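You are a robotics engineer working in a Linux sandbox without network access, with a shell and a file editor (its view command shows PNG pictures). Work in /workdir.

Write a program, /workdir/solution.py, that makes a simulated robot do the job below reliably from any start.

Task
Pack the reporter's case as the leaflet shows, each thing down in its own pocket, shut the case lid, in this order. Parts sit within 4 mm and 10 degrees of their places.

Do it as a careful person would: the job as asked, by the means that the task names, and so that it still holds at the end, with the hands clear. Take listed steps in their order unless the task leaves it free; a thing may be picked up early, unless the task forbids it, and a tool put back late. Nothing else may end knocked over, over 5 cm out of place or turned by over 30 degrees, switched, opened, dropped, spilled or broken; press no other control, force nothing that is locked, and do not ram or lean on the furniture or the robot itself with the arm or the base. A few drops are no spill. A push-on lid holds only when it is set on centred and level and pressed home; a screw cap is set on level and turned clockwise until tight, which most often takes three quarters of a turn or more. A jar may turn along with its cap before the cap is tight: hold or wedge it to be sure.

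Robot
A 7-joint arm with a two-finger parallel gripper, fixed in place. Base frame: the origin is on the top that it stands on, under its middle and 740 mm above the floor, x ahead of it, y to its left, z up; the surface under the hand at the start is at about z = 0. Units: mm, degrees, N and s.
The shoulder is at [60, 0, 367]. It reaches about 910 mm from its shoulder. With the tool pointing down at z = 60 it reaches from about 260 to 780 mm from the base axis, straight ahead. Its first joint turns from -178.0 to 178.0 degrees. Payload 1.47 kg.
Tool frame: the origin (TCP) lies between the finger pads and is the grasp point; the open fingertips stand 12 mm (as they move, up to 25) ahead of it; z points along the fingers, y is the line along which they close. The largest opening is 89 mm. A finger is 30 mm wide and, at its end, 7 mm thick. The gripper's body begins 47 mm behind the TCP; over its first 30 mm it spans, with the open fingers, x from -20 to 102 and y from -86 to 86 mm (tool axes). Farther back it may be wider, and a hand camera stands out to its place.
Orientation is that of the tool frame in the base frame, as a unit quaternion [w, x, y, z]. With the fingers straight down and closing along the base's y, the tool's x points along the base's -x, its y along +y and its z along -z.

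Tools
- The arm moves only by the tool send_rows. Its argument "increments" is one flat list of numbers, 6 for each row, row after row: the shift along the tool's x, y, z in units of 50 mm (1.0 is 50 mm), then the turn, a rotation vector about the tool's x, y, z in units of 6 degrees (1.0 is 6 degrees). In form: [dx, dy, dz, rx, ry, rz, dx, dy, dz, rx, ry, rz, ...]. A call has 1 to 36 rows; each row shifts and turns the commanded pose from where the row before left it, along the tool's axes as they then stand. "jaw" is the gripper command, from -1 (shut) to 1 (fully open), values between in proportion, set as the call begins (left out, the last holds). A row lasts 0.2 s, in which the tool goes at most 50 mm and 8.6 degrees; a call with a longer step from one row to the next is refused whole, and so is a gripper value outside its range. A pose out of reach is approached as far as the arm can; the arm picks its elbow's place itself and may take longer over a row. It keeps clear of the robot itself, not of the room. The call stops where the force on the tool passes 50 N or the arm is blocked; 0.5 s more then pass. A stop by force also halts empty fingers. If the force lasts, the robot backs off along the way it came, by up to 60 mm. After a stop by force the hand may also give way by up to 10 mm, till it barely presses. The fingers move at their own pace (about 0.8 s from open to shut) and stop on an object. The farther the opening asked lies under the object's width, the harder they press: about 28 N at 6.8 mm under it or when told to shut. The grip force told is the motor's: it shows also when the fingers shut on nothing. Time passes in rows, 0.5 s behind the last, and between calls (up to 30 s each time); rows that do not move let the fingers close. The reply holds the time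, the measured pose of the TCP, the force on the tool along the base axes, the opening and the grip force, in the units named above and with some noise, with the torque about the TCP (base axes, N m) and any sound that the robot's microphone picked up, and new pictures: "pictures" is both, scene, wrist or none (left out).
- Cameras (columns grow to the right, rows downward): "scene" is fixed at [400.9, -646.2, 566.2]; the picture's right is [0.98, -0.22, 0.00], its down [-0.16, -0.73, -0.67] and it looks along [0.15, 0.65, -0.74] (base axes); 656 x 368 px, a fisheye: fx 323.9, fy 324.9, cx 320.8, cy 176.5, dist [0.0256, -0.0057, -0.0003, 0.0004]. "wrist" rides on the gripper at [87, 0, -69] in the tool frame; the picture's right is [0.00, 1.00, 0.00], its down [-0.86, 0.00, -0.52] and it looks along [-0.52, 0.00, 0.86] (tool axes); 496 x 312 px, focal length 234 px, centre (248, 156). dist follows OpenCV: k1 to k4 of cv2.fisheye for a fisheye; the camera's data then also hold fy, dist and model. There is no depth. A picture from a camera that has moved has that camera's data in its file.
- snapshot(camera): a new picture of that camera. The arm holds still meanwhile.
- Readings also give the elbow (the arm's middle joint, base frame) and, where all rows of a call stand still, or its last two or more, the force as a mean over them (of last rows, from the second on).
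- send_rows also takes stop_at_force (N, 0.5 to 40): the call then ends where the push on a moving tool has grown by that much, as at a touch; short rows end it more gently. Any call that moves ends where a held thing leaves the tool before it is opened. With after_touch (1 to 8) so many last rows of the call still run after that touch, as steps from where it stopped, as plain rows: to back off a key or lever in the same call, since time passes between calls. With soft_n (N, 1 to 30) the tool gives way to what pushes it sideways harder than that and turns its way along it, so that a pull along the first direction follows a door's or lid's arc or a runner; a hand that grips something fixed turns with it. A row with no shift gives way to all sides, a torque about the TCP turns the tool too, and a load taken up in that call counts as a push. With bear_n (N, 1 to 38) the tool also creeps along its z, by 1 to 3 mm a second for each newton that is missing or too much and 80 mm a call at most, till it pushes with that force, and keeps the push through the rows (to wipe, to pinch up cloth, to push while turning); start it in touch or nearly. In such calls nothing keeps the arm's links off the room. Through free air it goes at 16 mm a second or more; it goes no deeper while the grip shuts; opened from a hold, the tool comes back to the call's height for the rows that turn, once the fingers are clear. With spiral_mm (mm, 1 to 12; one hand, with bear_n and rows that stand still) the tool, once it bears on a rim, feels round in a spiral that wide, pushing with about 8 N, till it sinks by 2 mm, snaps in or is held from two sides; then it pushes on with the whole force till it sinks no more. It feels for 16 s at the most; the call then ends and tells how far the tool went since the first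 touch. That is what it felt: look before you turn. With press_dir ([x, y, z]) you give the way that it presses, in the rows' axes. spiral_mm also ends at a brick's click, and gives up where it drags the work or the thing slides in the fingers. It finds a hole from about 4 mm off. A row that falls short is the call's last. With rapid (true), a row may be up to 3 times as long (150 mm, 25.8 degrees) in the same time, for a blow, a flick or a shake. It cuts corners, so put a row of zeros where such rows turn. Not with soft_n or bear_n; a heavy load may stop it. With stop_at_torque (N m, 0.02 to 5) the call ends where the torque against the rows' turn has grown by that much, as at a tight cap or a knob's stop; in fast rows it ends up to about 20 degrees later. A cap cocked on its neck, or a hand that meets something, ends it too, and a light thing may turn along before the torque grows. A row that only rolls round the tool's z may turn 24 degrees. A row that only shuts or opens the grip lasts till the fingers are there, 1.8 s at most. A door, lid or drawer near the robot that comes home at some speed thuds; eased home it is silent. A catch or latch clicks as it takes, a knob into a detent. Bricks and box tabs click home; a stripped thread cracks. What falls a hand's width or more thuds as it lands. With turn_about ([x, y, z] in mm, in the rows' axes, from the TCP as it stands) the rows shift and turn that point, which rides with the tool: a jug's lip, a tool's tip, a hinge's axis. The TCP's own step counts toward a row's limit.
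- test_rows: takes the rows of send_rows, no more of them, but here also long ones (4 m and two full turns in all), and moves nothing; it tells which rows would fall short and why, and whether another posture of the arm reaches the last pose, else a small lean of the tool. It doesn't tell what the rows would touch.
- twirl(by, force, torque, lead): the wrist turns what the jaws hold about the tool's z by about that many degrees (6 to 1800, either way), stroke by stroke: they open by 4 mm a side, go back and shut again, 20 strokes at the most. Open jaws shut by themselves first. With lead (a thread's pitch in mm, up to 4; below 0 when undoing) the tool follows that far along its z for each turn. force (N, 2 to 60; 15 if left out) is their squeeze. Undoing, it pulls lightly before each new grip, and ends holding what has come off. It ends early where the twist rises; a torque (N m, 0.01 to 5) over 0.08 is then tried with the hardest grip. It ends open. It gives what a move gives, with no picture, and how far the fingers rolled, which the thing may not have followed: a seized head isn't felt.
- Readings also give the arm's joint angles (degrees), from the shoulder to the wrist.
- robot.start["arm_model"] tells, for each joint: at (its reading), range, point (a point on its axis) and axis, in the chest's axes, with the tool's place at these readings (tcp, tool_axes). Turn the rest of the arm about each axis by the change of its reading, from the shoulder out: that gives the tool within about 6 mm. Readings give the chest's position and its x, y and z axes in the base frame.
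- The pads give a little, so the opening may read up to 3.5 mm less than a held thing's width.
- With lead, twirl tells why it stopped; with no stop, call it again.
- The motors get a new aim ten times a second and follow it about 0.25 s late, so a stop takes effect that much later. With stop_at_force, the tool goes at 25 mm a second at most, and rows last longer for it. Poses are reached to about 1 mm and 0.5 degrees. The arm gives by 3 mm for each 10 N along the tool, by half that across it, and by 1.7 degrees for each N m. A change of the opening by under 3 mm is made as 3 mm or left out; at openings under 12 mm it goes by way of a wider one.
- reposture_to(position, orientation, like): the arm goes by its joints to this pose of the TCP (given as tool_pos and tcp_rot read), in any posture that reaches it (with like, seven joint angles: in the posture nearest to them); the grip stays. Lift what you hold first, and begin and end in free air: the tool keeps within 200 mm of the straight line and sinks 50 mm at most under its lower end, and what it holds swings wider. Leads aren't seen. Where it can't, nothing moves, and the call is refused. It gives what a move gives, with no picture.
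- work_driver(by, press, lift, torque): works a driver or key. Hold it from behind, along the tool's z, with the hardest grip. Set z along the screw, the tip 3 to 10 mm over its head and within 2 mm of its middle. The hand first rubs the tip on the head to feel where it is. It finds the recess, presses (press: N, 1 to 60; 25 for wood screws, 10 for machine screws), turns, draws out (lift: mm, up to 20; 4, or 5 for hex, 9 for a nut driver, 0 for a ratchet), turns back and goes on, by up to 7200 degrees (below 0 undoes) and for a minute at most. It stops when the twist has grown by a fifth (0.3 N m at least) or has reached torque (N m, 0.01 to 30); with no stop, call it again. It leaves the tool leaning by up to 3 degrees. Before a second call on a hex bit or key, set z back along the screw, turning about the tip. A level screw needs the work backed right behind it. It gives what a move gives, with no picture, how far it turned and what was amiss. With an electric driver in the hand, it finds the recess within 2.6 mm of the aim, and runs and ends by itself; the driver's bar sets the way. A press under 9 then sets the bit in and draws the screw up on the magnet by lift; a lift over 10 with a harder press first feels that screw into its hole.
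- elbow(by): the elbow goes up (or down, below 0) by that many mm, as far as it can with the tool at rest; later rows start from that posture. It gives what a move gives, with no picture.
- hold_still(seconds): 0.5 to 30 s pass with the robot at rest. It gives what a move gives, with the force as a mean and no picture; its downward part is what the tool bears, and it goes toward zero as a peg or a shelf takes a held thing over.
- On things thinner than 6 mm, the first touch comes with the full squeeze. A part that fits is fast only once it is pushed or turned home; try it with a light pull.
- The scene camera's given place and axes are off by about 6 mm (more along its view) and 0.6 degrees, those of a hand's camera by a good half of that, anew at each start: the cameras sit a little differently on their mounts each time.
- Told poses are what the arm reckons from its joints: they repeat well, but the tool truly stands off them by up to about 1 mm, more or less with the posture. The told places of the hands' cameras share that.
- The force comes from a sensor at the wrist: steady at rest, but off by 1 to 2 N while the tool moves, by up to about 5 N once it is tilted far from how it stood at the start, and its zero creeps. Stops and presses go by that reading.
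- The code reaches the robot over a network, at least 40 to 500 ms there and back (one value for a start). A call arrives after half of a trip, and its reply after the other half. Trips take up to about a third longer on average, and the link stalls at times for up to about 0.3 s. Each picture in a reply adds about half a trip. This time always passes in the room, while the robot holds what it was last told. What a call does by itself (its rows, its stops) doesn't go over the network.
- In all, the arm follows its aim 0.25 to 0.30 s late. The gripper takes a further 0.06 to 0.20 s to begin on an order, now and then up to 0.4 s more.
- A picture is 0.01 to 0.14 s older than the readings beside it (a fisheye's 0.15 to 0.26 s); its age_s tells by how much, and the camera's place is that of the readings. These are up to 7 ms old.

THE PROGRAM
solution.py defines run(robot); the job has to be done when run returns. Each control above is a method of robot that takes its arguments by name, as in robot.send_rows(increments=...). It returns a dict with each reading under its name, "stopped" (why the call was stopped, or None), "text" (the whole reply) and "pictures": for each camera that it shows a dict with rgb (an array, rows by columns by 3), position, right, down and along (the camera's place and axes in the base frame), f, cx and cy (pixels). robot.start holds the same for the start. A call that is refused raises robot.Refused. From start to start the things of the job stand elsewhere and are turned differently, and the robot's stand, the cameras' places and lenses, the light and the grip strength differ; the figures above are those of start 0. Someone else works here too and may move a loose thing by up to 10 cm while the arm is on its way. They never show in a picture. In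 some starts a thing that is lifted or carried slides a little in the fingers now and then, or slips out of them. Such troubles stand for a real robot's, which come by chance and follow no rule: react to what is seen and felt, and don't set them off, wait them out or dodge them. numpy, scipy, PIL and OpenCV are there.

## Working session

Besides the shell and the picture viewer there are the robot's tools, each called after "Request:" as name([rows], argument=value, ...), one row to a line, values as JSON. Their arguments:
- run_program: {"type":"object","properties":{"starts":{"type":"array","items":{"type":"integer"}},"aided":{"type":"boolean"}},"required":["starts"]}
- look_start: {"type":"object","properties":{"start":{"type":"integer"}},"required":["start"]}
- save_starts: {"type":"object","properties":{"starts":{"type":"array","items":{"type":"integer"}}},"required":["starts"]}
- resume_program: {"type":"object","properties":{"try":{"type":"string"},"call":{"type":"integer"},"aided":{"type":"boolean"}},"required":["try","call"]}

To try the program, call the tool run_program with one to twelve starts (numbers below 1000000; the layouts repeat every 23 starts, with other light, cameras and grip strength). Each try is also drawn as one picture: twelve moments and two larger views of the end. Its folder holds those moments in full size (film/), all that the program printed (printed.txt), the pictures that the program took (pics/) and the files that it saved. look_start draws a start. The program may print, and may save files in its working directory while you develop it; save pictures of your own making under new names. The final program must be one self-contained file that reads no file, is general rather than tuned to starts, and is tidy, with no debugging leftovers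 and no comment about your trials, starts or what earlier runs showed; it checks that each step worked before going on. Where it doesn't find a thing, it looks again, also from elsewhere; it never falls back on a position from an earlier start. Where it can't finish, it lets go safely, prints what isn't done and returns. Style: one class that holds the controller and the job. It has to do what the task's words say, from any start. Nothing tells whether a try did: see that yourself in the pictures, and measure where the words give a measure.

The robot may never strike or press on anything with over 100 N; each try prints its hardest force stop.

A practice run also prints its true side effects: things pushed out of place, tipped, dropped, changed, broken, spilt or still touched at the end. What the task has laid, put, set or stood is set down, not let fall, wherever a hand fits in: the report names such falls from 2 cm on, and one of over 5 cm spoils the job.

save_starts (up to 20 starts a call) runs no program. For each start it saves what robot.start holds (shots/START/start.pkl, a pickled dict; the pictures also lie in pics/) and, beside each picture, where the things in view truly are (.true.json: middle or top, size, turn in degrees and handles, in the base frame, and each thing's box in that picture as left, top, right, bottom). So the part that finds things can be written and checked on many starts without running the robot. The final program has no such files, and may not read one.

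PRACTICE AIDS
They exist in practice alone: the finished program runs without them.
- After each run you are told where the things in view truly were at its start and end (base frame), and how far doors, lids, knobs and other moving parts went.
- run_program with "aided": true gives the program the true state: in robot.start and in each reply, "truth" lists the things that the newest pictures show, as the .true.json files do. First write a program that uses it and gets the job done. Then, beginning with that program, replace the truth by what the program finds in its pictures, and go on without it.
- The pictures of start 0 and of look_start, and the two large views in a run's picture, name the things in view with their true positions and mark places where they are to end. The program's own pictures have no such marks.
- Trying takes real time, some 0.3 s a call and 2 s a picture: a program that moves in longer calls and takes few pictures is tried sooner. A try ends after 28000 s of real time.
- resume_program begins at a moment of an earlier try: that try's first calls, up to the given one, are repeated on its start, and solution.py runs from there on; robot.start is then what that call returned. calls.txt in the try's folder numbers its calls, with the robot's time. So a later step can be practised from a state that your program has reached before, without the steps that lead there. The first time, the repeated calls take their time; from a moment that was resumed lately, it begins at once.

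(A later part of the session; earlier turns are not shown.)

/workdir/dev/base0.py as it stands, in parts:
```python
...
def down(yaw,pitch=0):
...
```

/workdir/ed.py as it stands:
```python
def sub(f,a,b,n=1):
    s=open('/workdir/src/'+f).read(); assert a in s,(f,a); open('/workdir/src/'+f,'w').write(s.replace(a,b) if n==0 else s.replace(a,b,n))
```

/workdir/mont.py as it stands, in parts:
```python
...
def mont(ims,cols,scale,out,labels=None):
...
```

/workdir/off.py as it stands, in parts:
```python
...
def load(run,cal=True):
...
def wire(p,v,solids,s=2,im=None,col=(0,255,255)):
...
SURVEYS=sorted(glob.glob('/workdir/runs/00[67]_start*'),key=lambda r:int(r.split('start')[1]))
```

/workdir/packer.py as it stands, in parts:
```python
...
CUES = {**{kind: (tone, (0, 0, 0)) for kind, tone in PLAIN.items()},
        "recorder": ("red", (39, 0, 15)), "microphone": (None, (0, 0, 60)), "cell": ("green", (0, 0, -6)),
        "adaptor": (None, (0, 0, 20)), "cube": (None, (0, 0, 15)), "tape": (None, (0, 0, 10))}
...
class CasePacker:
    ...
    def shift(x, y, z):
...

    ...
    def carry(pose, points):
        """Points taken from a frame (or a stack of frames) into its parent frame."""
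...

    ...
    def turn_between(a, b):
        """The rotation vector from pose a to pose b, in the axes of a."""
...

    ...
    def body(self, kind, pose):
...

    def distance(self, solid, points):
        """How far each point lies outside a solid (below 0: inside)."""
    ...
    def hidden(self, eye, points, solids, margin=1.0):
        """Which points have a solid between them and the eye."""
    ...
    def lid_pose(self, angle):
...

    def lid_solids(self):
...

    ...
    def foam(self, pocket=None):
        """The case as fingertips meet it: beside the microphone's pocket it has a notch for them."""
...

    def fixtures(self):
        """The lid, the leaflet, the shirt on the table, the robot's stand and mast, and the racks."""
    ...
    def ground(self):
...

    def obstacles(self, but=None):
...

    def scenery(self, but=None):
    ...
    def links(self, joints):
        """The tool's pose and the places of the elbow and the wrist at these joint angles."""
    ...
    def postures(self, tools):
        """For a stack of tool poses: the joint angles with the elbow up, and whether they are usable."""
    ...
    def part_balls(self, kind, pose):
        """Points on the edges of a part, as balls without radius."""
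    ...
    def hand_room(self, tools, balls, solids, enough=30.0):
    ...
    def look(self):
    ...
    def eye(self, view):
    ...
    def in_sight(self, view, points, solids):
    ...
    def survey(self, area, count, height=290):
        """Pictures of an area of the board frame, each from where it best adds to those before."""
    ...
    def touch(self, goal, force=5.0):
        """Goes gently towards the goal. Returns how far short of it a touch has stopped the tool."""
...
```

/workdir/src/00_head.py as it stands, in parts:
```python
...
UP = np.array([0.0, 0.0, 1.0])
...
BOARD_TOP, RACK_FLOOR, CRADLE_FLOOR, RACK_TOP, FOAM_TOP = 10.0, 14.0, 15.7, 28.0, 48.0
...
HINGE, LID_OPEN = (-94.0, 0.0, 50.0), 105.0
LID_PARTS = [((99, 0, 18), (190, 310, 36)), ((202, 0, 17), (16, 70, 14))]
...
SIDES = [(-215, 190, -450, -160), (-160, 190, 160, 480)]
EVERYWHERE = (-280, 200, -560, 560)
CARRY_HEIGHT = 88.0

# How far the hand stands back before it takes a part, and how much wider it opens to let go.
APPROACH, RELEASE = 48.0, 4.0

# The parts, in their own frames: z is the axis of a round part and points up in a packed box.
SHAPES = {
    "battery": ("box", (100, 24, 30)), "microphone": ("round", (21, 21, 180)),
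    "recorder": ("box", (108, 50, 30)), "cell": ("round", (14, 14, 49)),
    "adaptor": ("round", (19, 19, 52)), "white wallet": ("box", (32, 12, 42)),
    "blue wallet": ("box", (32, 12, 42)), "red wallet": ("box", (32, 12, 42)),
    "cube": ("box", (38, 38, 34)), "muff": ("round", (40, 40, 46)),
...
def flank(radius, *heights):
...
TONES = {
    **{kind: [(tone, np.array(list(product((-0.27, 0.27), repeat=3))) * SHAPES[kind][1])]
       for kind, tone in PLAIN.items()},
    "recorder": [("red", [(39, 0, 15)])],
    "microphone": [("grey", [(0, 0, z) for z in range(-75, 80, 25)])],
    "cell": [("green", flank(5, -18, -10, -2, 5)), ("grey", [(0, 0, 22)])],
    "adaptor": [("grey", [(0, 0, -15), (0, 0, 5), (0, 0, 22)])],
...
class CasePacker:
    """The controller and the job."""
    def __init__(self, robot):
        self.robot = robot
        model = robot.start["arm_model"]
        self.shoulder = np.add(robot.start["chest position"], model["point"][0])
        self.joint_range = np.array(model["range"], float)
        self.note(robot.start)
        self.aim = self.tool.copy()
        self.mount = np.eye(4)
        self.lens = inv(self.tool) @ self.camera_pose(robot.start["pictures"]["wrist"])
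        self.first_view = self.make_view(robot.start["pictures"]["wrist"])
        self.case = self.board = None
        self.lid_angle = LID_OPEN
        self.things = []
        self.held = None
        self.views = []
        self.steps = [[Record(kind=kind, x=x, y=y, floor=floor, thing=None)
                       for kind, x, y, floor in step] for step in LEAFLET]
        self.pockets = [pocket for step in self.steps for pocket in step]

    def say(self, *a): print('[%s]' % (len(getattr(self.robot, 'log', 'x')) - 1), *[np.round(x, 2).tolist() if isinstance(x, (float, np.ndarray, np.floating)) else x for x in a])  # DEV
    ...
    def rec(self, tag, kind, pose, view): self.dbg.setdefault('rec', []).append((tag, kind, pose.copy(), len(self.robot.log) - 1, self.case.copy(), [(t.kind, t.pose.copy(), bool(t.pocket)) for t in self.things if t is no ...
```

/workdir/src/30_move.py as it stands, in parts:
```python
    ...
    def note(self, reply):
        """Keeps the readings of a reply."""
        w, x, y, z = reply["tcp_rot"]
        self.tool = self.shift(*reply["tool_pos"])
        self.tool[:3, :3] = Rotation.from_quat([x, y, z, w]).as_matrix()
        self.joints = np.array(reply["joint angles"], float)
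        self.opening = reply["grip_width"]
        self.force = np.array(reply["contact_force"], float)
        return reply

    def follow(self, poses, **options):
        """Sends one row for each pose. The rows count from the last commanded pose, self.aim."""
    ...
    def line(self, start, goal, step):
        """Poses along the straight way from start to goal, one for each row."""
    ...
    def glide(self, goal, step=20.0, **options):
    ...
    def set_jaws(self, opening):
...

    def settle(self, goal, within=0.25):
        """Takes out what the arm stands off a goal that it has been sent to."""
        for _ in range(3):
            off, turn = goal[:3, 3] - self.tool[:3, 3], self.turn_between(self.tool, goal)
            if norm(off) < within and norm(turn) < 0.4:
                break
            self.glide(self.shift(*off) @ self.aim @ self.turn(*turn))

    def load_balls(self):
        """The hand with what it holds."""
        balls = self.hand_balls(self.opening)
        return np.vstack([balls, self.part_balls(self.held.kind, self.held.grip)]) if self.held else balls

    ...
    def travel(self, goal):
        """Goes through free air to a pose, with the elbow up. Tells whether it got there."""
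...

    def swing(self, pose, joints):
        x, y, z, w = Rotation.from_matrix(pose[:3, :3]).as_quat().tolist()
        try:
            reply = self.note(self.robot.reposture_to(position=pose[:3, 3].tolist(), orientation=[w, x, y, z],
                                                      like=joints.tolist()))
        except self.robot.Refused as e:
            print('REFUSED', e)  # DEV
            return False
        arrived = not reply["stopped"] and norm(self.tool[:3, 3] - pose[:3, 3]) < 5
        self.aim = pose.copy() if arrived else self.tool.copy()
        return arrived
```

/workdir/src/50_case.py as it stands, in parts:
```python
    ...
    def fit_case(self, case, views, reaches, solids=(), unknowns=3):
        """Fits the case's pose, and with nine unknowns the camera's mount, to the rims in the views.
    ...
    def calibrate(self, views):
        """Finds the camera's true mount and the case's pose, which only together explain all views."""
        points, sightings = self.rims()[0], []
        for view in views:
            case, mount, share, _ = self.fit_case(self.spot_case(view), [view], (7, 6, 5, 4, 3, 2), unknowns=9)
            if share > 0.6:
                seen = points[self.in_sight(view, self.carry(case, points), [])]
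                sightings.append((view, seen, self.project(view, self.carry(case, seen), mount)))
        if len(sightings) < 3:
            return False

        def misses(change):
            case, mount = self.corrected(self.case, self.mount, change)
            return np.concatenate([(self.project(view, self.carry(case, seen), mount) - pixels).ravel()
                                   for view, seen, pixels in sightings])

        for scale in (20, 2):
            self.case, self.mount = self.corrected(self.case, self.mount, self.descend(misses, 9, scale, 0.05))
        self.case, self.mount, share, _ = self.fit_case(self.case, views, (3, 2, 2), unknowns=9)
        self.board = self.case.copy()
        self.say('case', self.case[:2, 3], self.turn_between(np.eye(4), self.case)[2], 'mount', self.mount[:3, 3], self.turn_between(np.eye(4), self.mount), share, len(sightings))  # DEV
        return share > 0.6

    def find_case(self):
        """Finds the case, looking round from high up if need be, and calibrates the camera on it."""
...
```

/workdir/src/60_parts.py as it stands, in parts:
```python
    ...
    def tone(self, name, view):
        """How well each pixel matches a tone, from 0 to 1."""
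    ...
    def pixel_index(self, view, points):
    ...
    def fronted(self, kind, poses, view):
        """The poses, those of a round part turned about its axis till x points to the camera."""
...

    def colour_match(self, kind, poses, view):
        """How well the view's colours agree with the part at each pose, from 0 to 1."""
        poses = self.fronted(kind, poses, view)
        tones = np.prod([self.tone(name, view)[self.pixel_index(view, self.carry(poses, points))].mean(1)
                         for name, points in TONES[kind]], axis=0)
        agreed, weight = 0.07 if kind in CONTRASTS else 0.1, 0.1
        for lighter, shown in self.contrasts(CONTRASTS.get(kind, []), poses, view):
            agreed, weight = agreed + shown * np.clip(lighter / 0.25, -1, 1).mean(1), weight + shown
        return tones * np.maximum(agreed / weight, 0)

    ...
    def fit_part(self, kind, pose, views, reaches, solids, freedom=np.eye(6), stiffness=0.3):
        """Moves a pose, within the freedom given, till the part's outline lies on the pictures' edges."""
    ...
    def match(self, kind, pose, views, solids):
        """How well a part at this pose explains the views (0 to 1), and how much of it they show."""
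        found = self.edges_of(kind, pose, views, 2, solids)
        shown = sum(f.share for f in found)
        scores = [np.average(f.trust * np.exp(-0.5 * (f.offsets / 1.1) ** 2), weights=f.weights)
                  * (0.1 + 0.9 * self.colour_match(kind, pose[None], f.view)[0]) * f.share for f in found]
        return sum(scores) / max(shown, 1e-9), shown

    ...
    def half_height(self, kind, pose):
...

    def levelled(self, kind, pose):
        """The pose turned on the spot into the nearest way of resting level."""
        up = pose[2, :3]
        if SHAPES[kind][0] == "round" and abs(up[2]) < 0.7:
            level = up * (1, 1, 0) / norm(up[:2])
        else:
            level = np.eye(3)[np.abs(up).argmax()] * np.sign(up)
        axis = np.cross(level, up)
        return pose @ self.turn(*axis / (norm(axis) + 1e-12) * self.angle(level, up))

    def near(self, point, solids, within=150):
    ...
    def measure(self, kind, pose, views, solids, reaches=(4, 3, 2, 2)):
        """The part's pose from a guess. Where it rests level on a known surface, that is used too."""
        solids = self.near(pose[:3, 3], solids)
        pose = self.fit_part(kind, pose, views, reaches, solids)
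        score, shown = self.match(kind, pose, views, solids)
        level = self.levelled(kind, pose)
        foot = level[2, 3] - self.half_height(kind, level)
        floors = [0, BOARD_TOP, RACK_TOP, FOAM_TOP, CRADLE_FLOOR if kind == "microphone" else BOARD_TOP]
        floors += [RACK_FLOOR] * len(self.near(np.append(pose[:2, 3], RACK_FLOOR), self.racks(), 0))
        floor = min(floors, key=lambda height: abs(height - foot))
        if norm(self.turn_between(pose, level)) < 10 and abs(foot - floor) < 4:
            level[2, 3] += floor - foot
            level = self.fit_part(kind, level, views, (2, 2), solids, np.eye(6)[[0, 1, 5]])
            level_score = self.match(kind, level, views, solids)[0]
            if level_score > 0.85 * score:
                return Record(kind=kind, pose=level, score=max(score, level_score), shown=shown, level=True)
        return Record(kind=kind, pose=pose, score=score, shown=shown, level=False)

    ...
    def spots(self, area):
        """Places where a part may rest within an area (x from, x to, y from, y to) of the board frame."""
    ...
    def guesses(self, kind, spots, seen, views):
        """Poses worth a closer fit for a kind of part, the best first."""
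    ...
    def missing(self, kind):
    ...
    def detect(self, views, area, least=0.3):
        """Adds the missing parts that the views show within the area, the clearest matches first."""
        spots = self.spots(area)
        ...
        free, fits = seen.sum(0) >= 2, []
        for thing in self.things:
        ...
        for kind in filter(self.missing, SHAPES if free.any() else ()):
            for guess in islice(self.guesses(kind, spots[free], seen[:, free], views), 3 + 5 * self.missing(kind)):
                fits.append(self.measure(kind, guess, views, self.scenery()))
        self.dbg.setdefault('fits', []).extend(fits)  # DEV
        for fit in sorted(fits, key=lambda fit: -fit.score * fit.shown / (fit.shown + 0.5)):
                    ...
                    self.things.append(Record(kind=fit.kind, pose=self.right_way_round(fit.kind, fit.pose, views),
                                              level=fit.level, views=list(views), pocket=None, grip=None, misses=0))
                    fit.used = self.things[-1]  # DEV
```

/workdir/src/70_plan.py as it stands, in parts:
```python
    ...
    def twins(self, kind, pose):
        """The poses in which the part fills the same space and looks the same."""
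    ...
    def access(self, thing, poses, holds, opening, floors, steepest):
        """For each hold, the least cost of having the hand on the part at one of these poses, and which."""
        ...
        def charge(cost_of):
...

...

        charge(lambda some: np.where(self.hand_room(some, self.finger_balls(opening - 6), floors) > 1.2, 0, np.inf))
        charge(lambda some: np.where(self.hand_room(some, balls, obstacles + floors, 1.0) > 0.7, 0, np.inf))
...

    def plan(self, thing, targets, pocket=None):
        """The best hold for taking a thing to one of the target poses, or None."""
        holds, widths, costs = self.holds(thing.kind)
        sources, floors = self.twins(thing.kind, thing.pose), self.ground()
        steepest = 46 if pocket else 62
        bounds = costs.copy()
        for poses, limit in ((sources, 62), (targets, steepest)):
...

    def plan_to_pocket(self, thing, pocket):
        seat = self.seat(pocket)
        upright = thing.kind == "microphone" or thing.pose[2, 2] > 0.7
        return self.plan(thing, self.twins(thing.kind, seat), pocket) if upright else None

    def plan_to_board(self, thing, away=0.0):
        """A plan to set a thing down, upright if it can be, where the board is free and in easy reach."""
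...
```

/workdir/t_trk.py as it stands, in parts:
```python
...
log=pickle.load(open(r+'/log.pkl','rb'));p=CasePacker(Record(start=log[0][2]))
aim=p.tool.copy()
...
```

```bash
cd /workdir && export OMP_NUM_THREADS=1
python3 - <<'E'
from ed import sub
s=open('src/30_move.py').read()
a=s.index('    def settle'); b=s.index('    def load_balls')
s=s[:a]+'''    def touch(self, goal, force=5.0, step=5.0):
        """Goes gently towards the goal. Returns how far short of it a touch has stopped the tool."""
        way = goal[:3, 3] - self.aim[:3, 3]
        way /= norm(way) + 1e-9
        if not self.glide(goal, step, stop_at_force=force)["stopped"]:
            return 0.0
        short = way @ (goal[:3, 3] - self.tool[:3, 3])
        self.aim = self.shift(*-short * way) @ goal
        return short

    def rise(self):
        """Lifts the hand straight up till it, or what it holds, is above all parts."""
        lift = CARRY_HEIGHT - self.carry(self.tool, self.load_balls()[:, :3])[:, 2].min()
        if lift > 3:
            eased = self.shift(0, 0, min(12, lift)) @ self.aim
            self.follow(self.line(self.aim, eased, 6) + self.line(eased, self.shift(0, 0, lift) @ self.aim, 20))

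'''+s[b:]
s=s.replace('''        self.force = np.array(reply["contact_force"], float)
''','''        self.force = np.array(reply["contact_force"], float)  # DEV
''')
a=s.index('    def swing(self')
s=s[:a]+'''    def swing(self, pose, joints):
        """Goes to a pose by the joints or, where that is refused, along the same way by rows."""
        x, y, z, w = Rotation.from_matrix(pose[:3, :3]).as_quat().tolist()
        try:
            reply = self.note(self.robot.reposture_to(position=pose[:3, 3].tolist(), orientation=[w, x, y, z],
                                                      like=joints.tolist()))
        except self.robot.Refused:
            self.say('REFUSED', self.joints, joints, __import__('sys').exc_info()[1])  # DEV
            way = [self.aim] + [self.links(some)[0] for some in np.linspace(self.joints, joints, 8)[1:-1]] + [pose]
            reply = self.follow([step for a, b in zip(way, way[1:]) for step in self.line(a, b, 20)], stop_at_force=10)
        arrived = not reply["stopped"] and norm(self.tool[:3, 3] - pose[:3, 3]) < 5
        self.aim = pose.copy() if arrived else self.tool.copy()
        return arrived

'''
open('src/30_move.py','w').write(s)

sub('00_head.py','''        self.lid_angle = LID_OPEN
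        self.things = []
        self.held = None
        self.views = []
''','''        self.lid_angle = LID_OPEN
        self.things, self.held = [], None
        self.case_views, self.barred = [], []
''')
sub('00_head.py','''APPROACH, RELEASE = 48.0, 4.0
''','''APPROACH, RELEASE = 48.0, 4.0

# The opening asked for a soft part, which the full grip would squash.
SOFT_GRIP = {"muff": 29.0}

# Where a part that has met its pocket's rim is tried next, round the place that the camera gives.
TAPS = [(0, 0)] * 3 + [(1.5, 0), (-1.5, 0), (0.7, 1.3), (-0.7, -1.3), (-0.7, 1.3), (0.7, -1.3)]
''')
sub('00_head.py','''EVERYWHERE = (-280, 200, -560, 560)
''','''INSIDE, EVERYWHERE = (-80, 90, -140, 145), (-280, 200, -560, 560)
''')
sub('50_case.py','''        self.board = self.case.copy()
''','''        self.board, self.case_views = self.case, views
''')
sub('70_plan.py','''        charge(lambda some: np.where(self.hand_room(some, self.finger_balls''','''        for barred in self.barred:
            alike = (tools[:, :3, :3] * barred[:3, :3]).sum((1, 2)) > 2.5
            costs += 30 * (alike & (norm(tools[:, :3, 3] - barred[:3, 3], axis=1) < 30))
        charge(lambda some: np.where(self.hand_room(some, self.finger_balls''')
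sub('70_plan.py','''        holds, widths, costs = self.holds(thing.kind)
        sources, floors = self.twins(thing.kind, thing.pose), self.ground()
        steepest = 46 if pocket else 62
''','''        floors, steepest = self.ground(), 46 if pocket else 62
        if thing is self.held:
            hold = inv(thing.grip)
            (cost,), (where,) = self.access(thing, targets, hold[None], thing.width + RELEASE,
                                            floors + self.foam(pocket), steepest + 8)
            return Record(hold=hold, target=targets[where], pocket=pocket) if cost < np.inf else None
        holds, widths, costs = self.holds(thing.kind)
        sources = self.twins(thing.kind, thing.pose)
''')
sub('70_plan.py','''        upright = thing.kind == "microphone" or thing.pose[2, 2] > 0.7
''','''        upright = thing.kind == "microphone" or thing.pose[2, 2] > 0.7 or thing is self.held
''')
sub('60_parts.py','''    def levelled(self''','''    def foot(self, kind, pose):
        return pose[2, 3] - self.half_height(kind, pose)

    def levelled(self''')
sub('60_parts.py','foot = level[2, 3] - self.half_height(kind, level)','foot = self.foot(kind, level)')
sub('60_parts.py','''        floor = min(floors, key''','''        floors += [pocket.floor for pocket in self.pockets if norm((self.seat(pocket) - pose)[:2, 3]) < 12]
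        floor = min(floors, key''')
sub('60_parts.py','''            for guess in islice(self.guesses(kind, spots[free], seen[:, free], views), 3 + 5 * self.missing(kind)):
                fits.append(self.measure(kind, guess, views, self.scenery()))
''','''            guesses = list(islice(self.guesses(kind, spots[free], seen[:, free], views), 3 + 5 * self.missing(kind)))
            guesses += [self.seat(pocket) for pocket in self.pockets if pocket.kind == kind and not pocket.thing]
            fits += [self.measure(kind, guess, views, self.scenery()) for guess in guesses]
''')
sub('60_parts.py','''level=fit.level, views=list(views), pocket=None, grip=None, misses=0))
''','''level=fit.level, views=list(views), pocket=None))
                    self.register(self.things[-1])
''')
E
cat > src/80_job.py <<'E'
    # ------------------------------------------------------------------ keeping track of things

    def register(self, thing):
        """Notes a part as packed if it sits in a pocket of its own kind."""
        for pocket in self.pockets:
            if pocket.kind == thing.kind and not pocket.thing:
                seat = self.seat(pocket)
                turn = min(norm(self.turn_between(twin, thing.pose)) for twin in self.twins(thing.kind, seat))
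                if norm((seat - thing.pose)[:3, 3]) < 3.5 and turn < 9:
                    thing.pocket, pocket.thing = pocket, thing

    def track_case(self, views):
        """Brings the case's pose, and that of what is packed, up to date. Tells whether the views show it there."""
        solids = self.obstacles() + ([self.body(self.held.kind, self.tool @ self.held.grip)] if self.held else [])
        case, _, share, count = self.fit_case(self.case, views, (5, 3, 2, 2), solids)
        self.say(' case', (inv(self.case) @ case)[:2, 3], self.turn_between(self.case, case)[2], share, count)  # DEV
        if share > 0.55:
            self.move_case(case)
        return share > 0.55 or not count

    def move_case(self, case):
        for thing in self.things:
            if thing.pocket:
                thing.pose = case @ inv(self.case) @ thing.pose
        self.case = case

    def refind_case(self):
        """Looks from high up for a case that is no longer where it was."""
        views = self.survey(INSIDE, 3, 400)
        fits = [self.fit_case(case, views, (6, 4, 3, 2, 2)) for case in [self.case, *map(self.spot_case, views)]]
        case, _, share, _ = max(fits, key=lambda fit: fit[3])
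        self.say('refind case', (inv(self.case) @ case)[:2, 3], self.turn_between(self.case, case)[2], share)  # DEV
        if share > 0.45:
            self.move_case(case)

    def search(self, place=None):
        """Looks for the missing parts: round a place if one is given, then everywhere, near and far."""
        rounds = [([(area, 5) for area in SIDES], 290), ([(area, 6) for area in SIDES] + [(EVERYWHERE, 5)], 230),
                  ([(EVERYWHERE, 10)], 380)]
        if place is not None:
            x, y, _ = self.carry(inv(self.board), place)
            rounds.insert(0, ([((x - 140, x + 140, y - 140, y + 140), 4)], 260))
        self.set_jaws(0)
        for areas, height in rounds:
            views = [view for area, count in areas for view in self.survey(area, count, height)]
            if not self.track_case(views):
                self.refind_case()
            elif self.case_views:
                self.case, self.mount, _, _ = self.fit_case(self.case, self.case_views + views, (3, 2, 2),
                                                            self.lid_solids(), unknowns=9)
                self.board = self.case
            self.case_views = []
            bounds = np.array([area for area, _ in areas])
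            self.detect(views, np.where([0, 1, 0, 1], bounds.max(0), bounds.min(0)))
            self.say('search', len(views), 'missing', list(filter(self.missing, SHAPES)))  # DEV
            if not any(map(self.missing, SHAPES)):
                break

    def refind(self, thing):
        """Forgets a part that doesn't seem to be where it was and looks for it. Tells whether it had moved."""
        self.say('REFIND', thing.kind)  # DEV
        self.things = [other for other in self.things if other is not thing]
        if thing.pocket:
            thing.pocket.thing = None
        self.search(thing.pose[:3, 3])
        self.say(' found', [(self.carry(inv(self.board), t.pose[:3, 3]).round(1).tolist(), round(self.angle(t.pose[:3, 2], UP)), bool(t.pocket)) for t in self.things[-1:] if t.kind == thing.kind])  # DEV
        return all(norm((other.pose - thing.pose)[:3, 3]) > 4 for other in self.things)

    def confirm(self, thing, view):
        """Refines a part's pose by a close view. Tells whether the view shows the part there."""
        solids = self.near(thing.pose[:3, 3], self.scenery(but=thing))
        if thing.level:
            pose = self.fit_part(thing.kind, thing.pose, [view], (5, 3, 2), solids, np.eye(6)[[0, 1, 5]])
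        else:
            pose = self.fit_part(thing.kind, thing.pose, thing.views + [view], (3, 2, 2), solids)
            pose = self.fit_part(thing.kind, pose, [view], (4, 2), solids, np.eye(6)[:2])
        score, shown = self.match(thing.kind, pose, [view], solids)
        self.say(' seen', pose[:3, 3] - thing.pose[:3, 3], self.turn_between(thing.pose, pose)[2], 'score', score, shown)  # DEV
        self.rec('seen', thing.kind, pose, view)  # DEV
        if score > 0.25:
            thing.pose = pose
        return score > 0.25

    def gone(self, thing, view):
        """Whether the view shows a loose part's place well, but not the part."""
        if thing.pocket or norm(thing.pose[:3, 3] - self.eye(view)) > 280:
            return False
        score, shown = self.match(thing.kind, thing.pose, [view], self.scenery(but=thing))
        return shown > 0.8 and score < 0.1

    # ------------------------------------------------------------------ taking and putting

    def holding(self):
        """Whether the fingers stand apart as the part in them should make them."""
        least = SOFT_GRIP[self.held.kind] + 1 if self.held.kind in SOFT_GRIP else 0.6 * self.held.width
        return least < self.opening < self.held.width + 3

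    def let_go(self, opening):
        """Opens the jaws and draws the hand back."""
        self.set_jaws(opening)
        self.held = None
        self.glide(self.aim @ self.shift(0, 0, -APPROACH), 10)

    def take(self, thing, plan):
        """Looks at a part from close by, grips it and lifts it. Tells whether the hand now holds it."""
        self.say('take', thing.kind, 'cost', plan.cost, 'to', 'pocket' if plan.pocket else self.carry(inv(self.board), plan.target[:3, 3]), 'lean', *[self.angle((q @ plan.hold)[:3, 2], -UP) for q in (plan.source, plan.target)])  # DEV
        hold, back = inv(thing.pose) @ plan.source @ plan.hold, self.shift(0, 0, -APPROACH)
        self.set_jaws(plan.opening)
        if not self.travel(thing.pose @ hold @ back):
            self.say(' NO WAY')  # DEV
            self.barred.append(thing.pose @ hold)
            return False
        view = self.look()
        doubted = [other for other in self.things if other is not thing and self.gone(other, view)]
        if not self.confirm(thing, view):
            doubted = [thing]
        goal = thing.pose @ hold
        if not doubted:
            self.glide(goal @ back)
            if self.touch(goal) < 2:
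                self.set_jaws(SOFT_GRIP.get(thing.kind, 0))
                slack = (inv(self.tool) @ goal)[:3, 3] * (1, 0, 1)
                self.held, thing.grip, thing.width = thing, self.shift(*slack) @ inv(plan.hold), plan.width
                self.say(' grip', self.opening, self.force)  # DEV
                if self.holding():
                    self.rise()
                    return True
            self.let_go(plan.opening)
        if not self.refind(doubted[0] if doubted else thing):
            self.barred.append(goal)
        return False

    def check_grip(self, view, resting=None):
        """Measures how the held part sits in the fingers.

        One view can't tell a slide downwards from a slide across the pads. It is taken to be
        downwards, unless the part has been felt to rest at a known height.
        """
        kind, pose = self.held.kind, self.tool @ self.held.grip
        closing = self.tool[:3, 1]
        across = np.cross(closing, UP) / norm(np.cross(closing, UP))
        slide = np.cross(across, closing)
        if resting is not None:
            pose, slide = self.shift(*slide / slide[2] * (resting - self.foot(kind, pose))) @ pose, across
        freedom = [(*slide, 0, 0, 0), (*0.3 * closing, 0, 0, 0), (0, 0, 0, *0.3 * closing)]
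        if self.held.width not in SHAPES[kind][1]:
            freedom = np.eye(6)
        solids = self.near(pose[:3, 3], self.scenery())
        poses = [self.fit_part(kind, self.shift(*slide * start) @ pose, [view], (5, 4, 3, 2), solids, np.array(freedom))
                 for start in (0, -4, 4, -8)]
        scores = [self.match(kind, fit, [view], solids)[0] - 0.01 * norm((fit - pose)[:3, 3]) for fit in poses]
        best = poses[np.argmax(scores)] if max(scores) > 0.15 else pose
        self.say(' in hand', resting, self.tool[:3, :3].T @ (best - self.tool @ self.held.grip)[:3, 3], self.held.grip[:3, :3] @ self.turn_between(pose, best), np.array(scores))  # DEV
        self.rec('held', kind, best, view)  # DEV
        self.held.grip = inv(self.tool) @ best

    def over(self, target, height):
        """The tool's pose that has the held part over a target pose, with its foot at this height."""
        return self.shift(0, 0, height - self.foot(self.held.kind, target)) @ target @ inv(self.held.grip)

    def held_foot(self):
        return self.foot(self.held.kind, self.tool @ self.held.grip)

    def bring(self, plan):
        """Carries the held part over its target and looks at both. Tells whether the plan still stands."""
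        if not self.travel(self.over(plan.target, CARRY_HEIGHT)):
            self.say(' NO WAY')  # DEV
            self.barred.append(plan.target @ plan.hold)
            return False
        view, case = self.look(), self.case
        if not self.holding():
            return False
        self.check_grip(view)
        if plan.pocket and not self.track_case([view]):
            self.refind_case()
            return False
        plan.target = self.case @ inv(case) @ plan.target
        x, y, z = (plan.target @ (inv(self.held.grip) - plan.hold))[:3, 3]
        return np.hypot(x, y) < 4 and z > -3 and norm(self.turn_between(inv(self.held.grip), plan.hold)) < 7

    def lower(self, plan):
        """Lowers the held part till it stands, feeling round a pocket's rim. Tells whether it is down."""
        floor, height = self.foot(self.held.kind, plan.target), CARRY_HEIGHT
        for number, (x, y) in enumerate(TAPS):
            target = self.shift(*self.tool[:3, :2] @ (x, y) * (1, 1, 0)) @ plan.target
            self.glide(self.over(target, height), 5)
            self.touch(self.over(target, floor - 9), step=4)
            self.say(' tap', number, 'off', self.case[:3, :3].T @ (self.tool @ self.held.grip - plan.target)[:3, 3], self.force, self.opening)  # DEV
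            if not self.holding():
                return False
            if self.held_foot() < floor + 2.5 or not plan.pocket:
                return self.held_foot() < floor + 9
            view, grip, felt = self.look(), self.held.grip, self.held_foot()
            self.check_grip(view)
            if self.held_foot() < floor + 2.5:
                return True
            if max(felt, self.held_foot()) < FOAM_TOP - 6:
                self.touch(self.shift(0, 0, floor - 5 - self.held_foot()) @ self.aim, force=12, step=2)
                if number or self.held_foot() < floor + 3:
                    return True
            elif felt > FOAM_TOP + 10 and self.held_foot() > FOAM_TOP + 6:
                return False
            elif felt > FOAM_TOP - 6:
                self.held.grip = grip
                self.check_grip(view, resting=FOAM_TOP)
            height = FOAM_TOP + 6
            self.glide(self.shift(0, 0, height - self.held_foot()) @ self.aim, 5)
        return False

    def deliver(self, plan):
        """Sets the held part down at the plan's target or, failing that, on the board."""
        thing, pocket = self.held, plan.pocket
        for attempt in range(6):
            if not self.holding():
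                self.say(' LOST', self.opening)  # DEV
                self.held, thing.pose = None, self.shift(*(thing.pose + self.tool)[:3, 3] / 2)
                self.rise()
                self.refind(thing)
                return
            thing.pose = self.tool @ thing.grip
            if attempt:
                plan = pocket and attempt < 3 and self.plan_to_pocket(thing, pocket) or self.plan_to_board(thing) or plan
            if self.bring(plan):
                if self.lower(plan):
                    break
                pocket = None
                self.rise()
        else:
            self.touch(self.shift(0, 0, -self.held_foot() - 5) @ self.aim)
        thing.pose = self.levelled(thing.kind, self.tool @ thing.grip)
        thing.pose[2, 3], thing.level, thing.views = plan.target[2, 3], True, []
        self.let_go(thing.width + RELEASE)
        if self.confirm(thing, self.look()):
            self.register(thing)
            if thing.pocket or not plan.pocket:
                return
        self.refind(thing)

    # ------------------------------------------------------------------ the job

    def next_move(self, pocket):
        """The part to move next, and how, to get this pocket filled: straight in, to a better place, or out of the way."""
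        loose = [thing for thing in self.things if not thing.pocket]
        wanted = [thing for thing in loose if thing.kind == pocket.kind]
        beside = [thing for thing in loose if thing.kind != pocket.kind and any(
            self.distance(self.body(other.kind, other.pose), self.part_balls(thing.kind, thing.pose)[:, :3]).min() < 45
            for other in wanted)]
        for things, planner in ((wanted, lambda thing: self.plan_to_pocket(thing, pocket)), (wanted, self.plan_to_board),
                                (beside, lambda thing: self.plan_to_board(thing, away=100))):
            options = [(thing, plan) for thing, plan in zip(things, map(planner, things)) if plan]
            if options:
                return min(options, key=lambda option: option[1].cost)
        return None, None

    def fill(self, pocket):
        """Brings a part of the right kind into the pocket."""
        for _ in range(8):
            if pocket.thing:
                return
            thing, plan = self.next_move(pocket)
            if plan is None:
                self.say('NO PLAN', pocket.kind)  # DEV
                return
            if self.take(thing, plan):
                self.deliver(plan)

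    def inspect(self):
        """Looks over the packed case, and looks again for any part that isn't seen in its pocket."""
        self.set_jaws(0)
        views = self.survey(INSIDE, 4, 260)
        for thing in [pocket.thing for pocket in self.pockets if pocket.thing]:
            fit = self.measure(thing.kind, thing.pose, views, self.scenery(but=thing))
            self.say('inspect', thing.kind, self.case[:3, :3].T @ (fit.pose - self.seat(thing.pocket))[:3, 3], fit.level, fit.score)  # DEV
            if fit.score < 0.25 or norm((fit.pose - self.seat(thing.pocket))[:3, 3]) > 3.5:
                self.refind(thing)

    def pack(self):
        """Fills the pockets step by step. Tells whether all parts are seen to be in."""
        self.search()
        for _ in range(3):
            for step in self.steps:
                for pocket in step + step:
                    self.fill(pocket)
            self.inspect()
            if all(pocket.thing for pocket in self.pockets):
                return True
            if any(map(self.missing, SHAPES)):
                self.search()
        return False

    def lid_way(self, side, roll):
        """Tool poses for the shut fingers: down behind the lid, then round with it till it is nearly shut."""
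        tips = [self.carry(self.lid_pose(angle), (np.interp(angle, (15, 55), (182, 168)),
                                                  np.interp(angle, (15, 55), (0, side)), LID_PARTS[0][1][2]))
                for angle in np.arange(LID_OPEN + 6, 9, -1.5)]
        hand = self.turn(z=self.turn_between(np.eye(4), self.case)[2] + roll) @ self.turn(x=180)
        return np.array([self.shift(*tip + self.tip(0) * UP - 7 * self.case[:3, 0]) @ hand
                         for tip in [tips[0] + 90 * UP] + tips])

    def shut_lid(self):
        """Swings the lid over and presses it till its catch takes. Tells whether it then lies flat."""
        self.set_jaws(0)
        for side, roll in product((-90, -125, 90), (90, -90)):
            way = self.lid_way(side, roll)
            if self.postures(way).usable.all() and self.travel(way[0]):
                if self.touch(way[1]) < 3:
                    break
                self.glide(way[0])
        else:
            return False
        self.follow(way[2:38], stop_at_force=30)
        self.follow(self.line(self.aim, way[38], 5) + list(way[39:]), stop_at_force=30)
        self.lid_angle = 0
        flat = self.aim.copy()
        flat[2, 3] = HINGE[2] + LID_PARTS[0][1][2] + self.tip(0)
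        for force in (12, 22, 32, 40):
            self.touch(self.shift(0, 0, -16) @ flat, force, step=2)
            self.glide(self.shift(0, 0, 18) @ flat, 5)
            gap = self.touch(self.shift(0, 0, -8) @ flat, force=2, step=1.5) - 8
            self.say('lid', force, 'gap', gap)  # DEV
            if abs(gap) < 2.5:
                break
        return abs(gap) < 2.5

    def do_job(self):
        undone = "the case was not found"
        try:
            if self.find_case():
                undone = "the lid is not shut"
                if self.pack() and self.shut_lid():
                    undone = None
                self.glide(self.shift(0, 0, max(0, 260 - self.aim[2, 3])) @ self.aim)
        except self.robot.Refused as refusal:
            print("The robot refused a move:", refusal)
            self.aim = self.tool.copy()
            if self.held:
                self.touch(self.shift(0, 0, -self.held_foot() - 5) @ self.aim)
                self.let_go(self.held.width + RELEASE)
        empty = ", ".join(pocket.kind for pocket in self.pockets if not pocket.thing)
        print(f"Not done: {undone}; not packed: {empty or 'nothing'}." if undone else "The case is packed and shut.")
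E
cat > src/99_tail.py <<'E'


def run(robot):
    CasePacker(robot).do_job()
E
./build.sh dev/full.py; cat > t_x.py <<'E'
from off import *
r='runs/008_start3'
p,V,T=load(r);R={x[3]:x for x in pickle.load(open(r+'/rec.pkl','rb'))}
p.calibrate(V[:4]);p.rec=lambda *a:0
V={v.i:v for v in V}
for i,x in R.items():
    v=V[i];p.note(p.log[i][2])
    p.things=[Record(kind=k,pose=q,pocket=None,level=True) for k,q,_ in x[5]]
    if x[0]=='hover':
        p.held=Record(kind=x[1],grip=inv(p.tool)@x[2],width=SHAPES[x[1]][1][1]);print(i,x[1],end='');p.check_grip(v);p.held=None
    if x[0]=='after':
        t=[t for t in p.things if norm((t.pose-x[2])[:3,3])<.1][0];t.pose=p.shift(0,0,-2*(t.kind in('cell','adaptor')))@t.pose;print(i,x[1],end='');p.confirm(t,v)
    if x[0]=='take':
        g=[t.kind for t in p.things if p.gone(t,v)]
        if g: print(i,'gone',g)
E
python3 t_x.py
```

```text
[0] case [384.82, -235.01] -0.16 mount [0.82, -0.56, 6.85] [0.09, -0.39, 0.29] 0.98 4
31 gone ['battery']
55 battery[0]  in hand None [0.0, 0.27, 1.59] [-0.0, 0.21, -0.0] [0.74, 0.74, 0.66, 0.61]
59 battery[0]  seen [-0.42, -1.89, 0.0] 0.76 score 0.84 0.76
76 microphone[0]  in hand None [-0.02, 0.42, -4.42] [-0.0, -1.56, 0.0] [0.73, 0.73, 0.77, 0.37]
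80 microphone[0]  seen [-0.34, -0.65, 0.0] 0.0 score 0.74 0.53
97 recorder[0]  in hand None [-0.06, 0.34, 0.48] [-0.0, 0.77, -0.0] [0.83, 0.84, 0.83, 0.2]
101 recorder[0]  seen [-0.26, -0.94, 0.0] -0.16 score 0.9 0.95
118 cell[0]  in hand None [0.0, -0.21, -0.1] [0.0, -0.09, -0.0] [0.65, 0.63, 0.24, 0.5]
122 cell[0]  seen [-0.5, 0.01, 0.0] 0.0 score 0.24 0.54
138 cell[0]  in hand None [-0.0, 0.26, 0.31] [0.0, -0.01, 0.0] [0.58, 0.58, 0.29, 0.5]
142 cell[0]  seen [-1.17, 0.78, 0.0] 0.0 score 0.23 0.54
347 adaptor[0]  in hand None [-0.09, 0.15, -0.67] [-0.0, -0.37, -0.0] [0.49, -0.04, 0.17, -0.06]
351 adaptor[0]  seen [-1.1, 0.79, 0.0] 0.0 score 0.73 0.72
366 adaptor[0]  in hand None [-0.19, 0.13, -1.44] [0.0, -0.61, 0.0] [0.71, -0.02, 0.71, -0.05]
370 adaptor[0]  seen [0.24, 0.67, 0.0] 0.0 score 0.81 0.72
382 adaptor[0]  in hand None [0.01, 0.4, 0.02] [-0.0, 0.55, -0.0] [0.56, -0.03, 0.1, -0.05]
386 adaptor[0]  seen [0.81, -0.37, 0.0] 0.0 score 0.83 0.73
401 white wallet[0]  in hand None [-1.17, 0.27, 4.37] [-0.0, -1.32, 0.0] [0.47, 0.48, 0.46, 0.46]
405 white wallet[0]  seen [0.06, 0.39, 0.0] -1.2 score 0.73 0.72
422 blue wallet[0]  in hand None [-0.2, 0.18, -1.55] [-0.0, 0.12, -0.0] [0.54, 0.41, 0.47, 0.47]
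426 blue wallet[0]  seen [2.94, -0.55, 0.0] -1.08 score 0.07 0.54
443 red wallet[0]  in hand None [-0.33, 0.31, -2.58] [-0.0, 0.12, 0.0] [0.69, 0.62, 0.68, 0.37]
447 red wallet[0]  seen [2.17, -0.48, 0.0] 1.18 score 0.09 0.56
464 cube[0]  in hand None [0.0, 0.48, -0.29] [-0.0, -1.29, -0.0] [0.57, 0.57, 0.59, -0.0]
468 cube[0]  seen [0.36, -0.15, 0.0] -0.13 score 0.89 0.82
583 pod[0]  in hand None [-0.06, 0.48, -0.23] [-0.0, -0.5, -0.0] [0.92, 0.92, 0.91, 0.17]
587 pod[0]  seen [-1.45, 0.5, 0.0] -0.0 score 0.96 0.6
604 tape[0]  in hand None [0.0, 0.0, 0.0] [0.0, 0.0, 0.0] [0.0, -0.03, -0.01, -0.08]
608 tape[0]  seen [0.51, -2.08, 0.0] 0.0 score 0.02 0.79
```

```bash
cd /workdir && export OMP_NUM_THREADS=1 && python3 - <<'E'
from ed import sub
sub('00_head.py','flank(5, -18, -10, -2, 5)','flank(6, -18, -10, -2, 8)')
sub('60_parts.py','''    def colour_match(self, kind, poses, view):
        """How well the view's colours agree with the part at each pose, from 0 to 1."""
        poses = self.fronted(kind, poses, view)
        tones = np.prod([self.tone(name, view)[self.pixel_index(view, self.carry(poses, points))].mean(1)
                         for name, points in TONES[kind]], axis=0)
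''','''    def colour_match(self, kind, poses, view, solids=()):
        """How well the view's colours agree with the part at each pose, where no solid hides it, from 0 to 1."""
        poses, tones = self.fronted(kind, poses, view), 1.0
        for name, points in TONES[kind]:
            points = self.carry(poses, points)
            covered = self.hidden(self.eye(view), points.reshape(-1, 3), solids, 0).reshape(len(poses), -1)
            tones *= np.average(self.tone(name, view)[self.pixel_index(view, points)], 1, 1.02 - covered)
''')
sub('60_parts.py','self.colour_match(kind, pose[None], f.view)[0]','self.colour_match(kind, pose[None], f.view, solids)[0]')
s=open('src/80_job.py').read()
a=s.index('        kind, pose = self.held.kind, self.tool @ self.held.grip\n'); b=s.index("        self.say(' in hand'")
s=s[:a]+'''        kind, pose = self.held.kind, self.tool @ self.held.grip
        closing = self.tool[:3, 1]
        across = np.cross(closing, UP) / norm(np.cross(closing, UP))
        slide, starts, firm = np.cross(closing, across), (0, 4, 8), [(*closing, 0, 0, 0)]
        if resting is not None:
            pose = self.shift(*slide / slide[2] * (resting - self.foot(kind, pose))) @ pose
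            slide, starts, firm = across, (0, 4, -4), firm + [(*across, 0, 0, 0)]
        loose = [firm[0], (*slide, 0, 0, 0), (0, 0, 0, *closing)] if self.held.width in SHAPES[kind][1] else np.eye(6)
        solids = self.near(pose[:3, 3], self.scenery())
        poses = [self.fit_part(kind, pose, [view], (3, 2), solids, np.array(firm))]
        poses += [self.fit_part(kind, self.shift(*slide * start) @ pose, [view], (6, 5, 4, 3, 2), solids, np.array(loose))
                  for start in starts]
        scores = np.array([self.match(kind, fit, [view], solids)[0] - 0.005 * norm((fit - pose)[:3, 3]) for fit in poses])
        scores[1:] *= 0.87
        best = poses[scores.argmax()] if scores.max() > 0.15 else pose
'''+s[b:]
open('src/80_job.py','w').write(s)
E
python3 t_x.py | cut -c1-150; python3 t_det.py 1 20
```

```text
[0] case [384.82, -235.01] -0.16 mount [0.82, -0.56, 6.85] [0.09, -0.39, 0.29] 0.98 4
31 gone ['battery']
55 battery[0]  in hand None [0.0, 0.19, 1.18] [0.0, 0.86, -0.0] [0.64, 0.65, 0.65, 0.53]
59 battery[0]  seen [-0.42, -1.89, 0.0] 0.76 score 0.84 0.76
76 microphone[0]  in hand None [0.0, 0.24, 0.0] [0.0, 0.0, 0.0] [0.7, 0.64, 0.64, 0.36]
80 microphone[0]  seen [-0.34, -0.65, 0.0] 0.0 score 0.74 0.53
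97 recorder[0]  in hand None [-0.0, 0.36, -0.0] [0.0, 0.0, 0.0] [0.79, 0.73, 0.73, 0.22]
101 recorder[0]  seen [-0.26, -0.94, 0.0] -0.16 score 0.9 0.95
118 cell[0]  in hand None [0.0, -0.08, 0.0] [0.0, 0.0, 0.0] [0.68, 0.57, 0.55, 0.41]
122 cell[0]  seen [-0.5, 0.01, 0.0] 0.0 score 0.69 0.54
138 cell[0]  in hand None [-0.0, 0.24, -0.0] [0.0, 0.0, 0.0] [0.57, 0.51, 0.48, 0.48]
142 cell[0]  seen [-1.17, 0.78, 0.0] 0.0 score 0.69 0.54
347 adaptor[0]  in hand None [0.0, 0.02, -0.0] [0.0, 0.0, 0.0] [0.45, 0.34, 0.01, -0.01]
351 adaptor[0]  seen [-1.1, 0.79, 0.0] 0.0 score 0.73 0.72
366 adaptor[0]  in hand None [-0.2, 0.12, -1.51] [0.0, -0.83, -0.0] [0.17, 0.62, 0.02, -0.01]
370 adaptor[0]  seen [0.24, 0.67, 0.0] 0.0 score 0.81 0.72
382 adaptor[0]  in hand None [0.0, 0.41, 0.0] [0.0, 0.0, 0.0] [0.54, 0.5, 0.01, -0.01]
386 adaptor[0]  seen [0.81, -0.37, 0.0] 0.0 score 0.83 0.73
401 white wallet[0]  in hand None [-1.63, 0.3, 6.12] [-0.0, 6.87, -0.0] [0.45, 0.45, 0.45, 0.56]
405 white wallet[0]  seen [0.06, 0.39, 0.0] -1.2 score 0.73 0.72
422 blue wallet[0]  in hand None [-0.41, 0.22, -3.16] [0.0, 2.15, -0.0] [0.46, 0.48, 0.41, 0.44]
426 blue wallet[0]  seen [2.94, -0.55, 0.0] -1.08 score 0.07 0.54
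443 red wallet[0]  in hand None [0.0, 0.31, -0.0] [0.0, 0.0, 0.0] [0.65, 0.62, 0.55, 0.36]
447 red wallet[0]  seen [2.17, -0.48, 0.0] 1.18 score 0.09 0.56
464 cube[0]  in hand None [0.0, 0.22, 0.0] [0.0, 0.0, 0.0] [0.57, 0.5, 0.5, 0.04]
468 cube[0]  seen [0.36, -0.15, 0.0] -0.13 score 0.89 0.82
583 pod[0]  in hand None [0.0, 0.43, 0.0] [0.0, 0.0, 0.0] [0.87, 0.8, 0.8, 0.28]
587 pod[0]  seen [-1.45, 0.5, 0.0] -0.0 score 0.96 0.6
604 tape[0]  in hand None [0.0, 0.0, 0.0] [0.0, 0.0, 0.0] [0.01, 0.02, -0.01, -0.02]
608 tape[0]  seen [0.51, -2.08, 0.0] 0.0 score 0.02 0.79
start1 49s batt:57,/5 micr:55,/32 reco:72,/52 cell:53,52,70(E2.0),63,/14 adap:65,62,58(E1.3),/32 whit:83,/60 blue:79,/3 red :88,/34 cube:50(E2.3),/3 muff:89(E1.5),/4 pod:76,/3 tape:81,/28 
start20 49s batt:73(E1.6),/6 micr:68,/31 reco:51t20,/25 cell:70,70,66,77,/21 adap:70,70,64,/39 whit:87,/64 blue:86,/4 red :84,/51 cube:MISS/4 muff:85(E1.4),/5 pod:82,/3 tape:86,/20 
```

```bash
cd /workdir && export OMP_NUM_THREADS=1 && cat > t_y.py <<'E'
from off import *
r='runs/008_start3'
p,V,T=load(r);R={x[3]:x for x in pickle.load(open(r+'/rec.pkl','rb'))}
p.calibrate(V[:4]);p.rec=lambda *a:0
V={v.i:v for v in V};ims=[]
for i in (398,401,366,417):
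    x=R[i];v=V[i];p.note(p.log[i][2])
    p.things=[Record(kind=k,pose=q,pocket=None,level=True) for k,q,_ in x[5]]
    p.held=Record(kind=x[1],grip=inv(p.tool)@x[2],width=SHAPES[x[1]][1][1]);print(i,x[1],end='');p.check_grip(v)
    for so in([],[p.body(x[1],p.tool@p.held.grip)]): ims.append(wire(p,v,so,5)[650:1350,1080:1400])
mont(ims,4,1,'v/a.png')
E
python3 t_y.py
cat > t_z.py <<'E'
from off import *
import sys
for r in SURVEYS:
    p,V,T=load(r);views=V[4:]
    spots=p.spots((-230,200,-480,500));seen=np.array([p.in_sight(v,spots+30*UP,p.fixtures()+p.foam()) for v in views]);free=seen.sum(0)>=2
    c=[t['centre'] for t in T if 'cube' in t['name']][0];s=r[-7:]
    for cue in ((None,(0,0,15)),("white",(0,0,8)),("white",(13,13,17))):
        CUES['cube']=cue
        F=[p.measure('cube',g,views,p.scenery()) for g in islice(p.guesses('cube',spots[free],seen[:,free],views),4)]
        s+=' | '+' '.join('%d:%.0f'%(f.score*100,norm(f.pose[:3,3]-c)) for f in F)
    print(s,flush=True)
E
python3 t_z.py
```

```text
[0] case [384.82, -235.01] -0.16 mount [0.82, -0.56, 6.85] [0.09, -0.39, 0.29] 0.98 4
398 white wallet[0]  in hand None [-1.37, -1.05, 5.15] [-0.0, -1.64, 0.0] [0.45, 0.57, 0.57, 0.57]
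401 white wallet[0]  in hand None [-1.63, 0.3, 6.12] [-0.0, 6.87, -0.0] [0.45, 0.45, 0.45, 0.56]
366 adaptor[0]  in hand None [-0.2, 0.12, -1.51] [0.0, -0.83, -0.0] [0.17, 0.62, 0.02, -0.01]
417 blue wallet[0]  in hand None [0.0, 0.24, -0.0] [0.0, 0.0, 0.0] [0.71, 0.65, 0.65, 0.61]Traceback (most recent call last):
  File "/workdir/t_z.py", line 6, in <module>
    c=[t['centre'] for t in T if 'cube' in t['name']][0];s=r[-7:]
      ~~~~~~~~~~~~~~~~~~~~~~~~~~~~~~~~~~~~~~~~~~~~~~~^^^
IndexError: list index out of range
```

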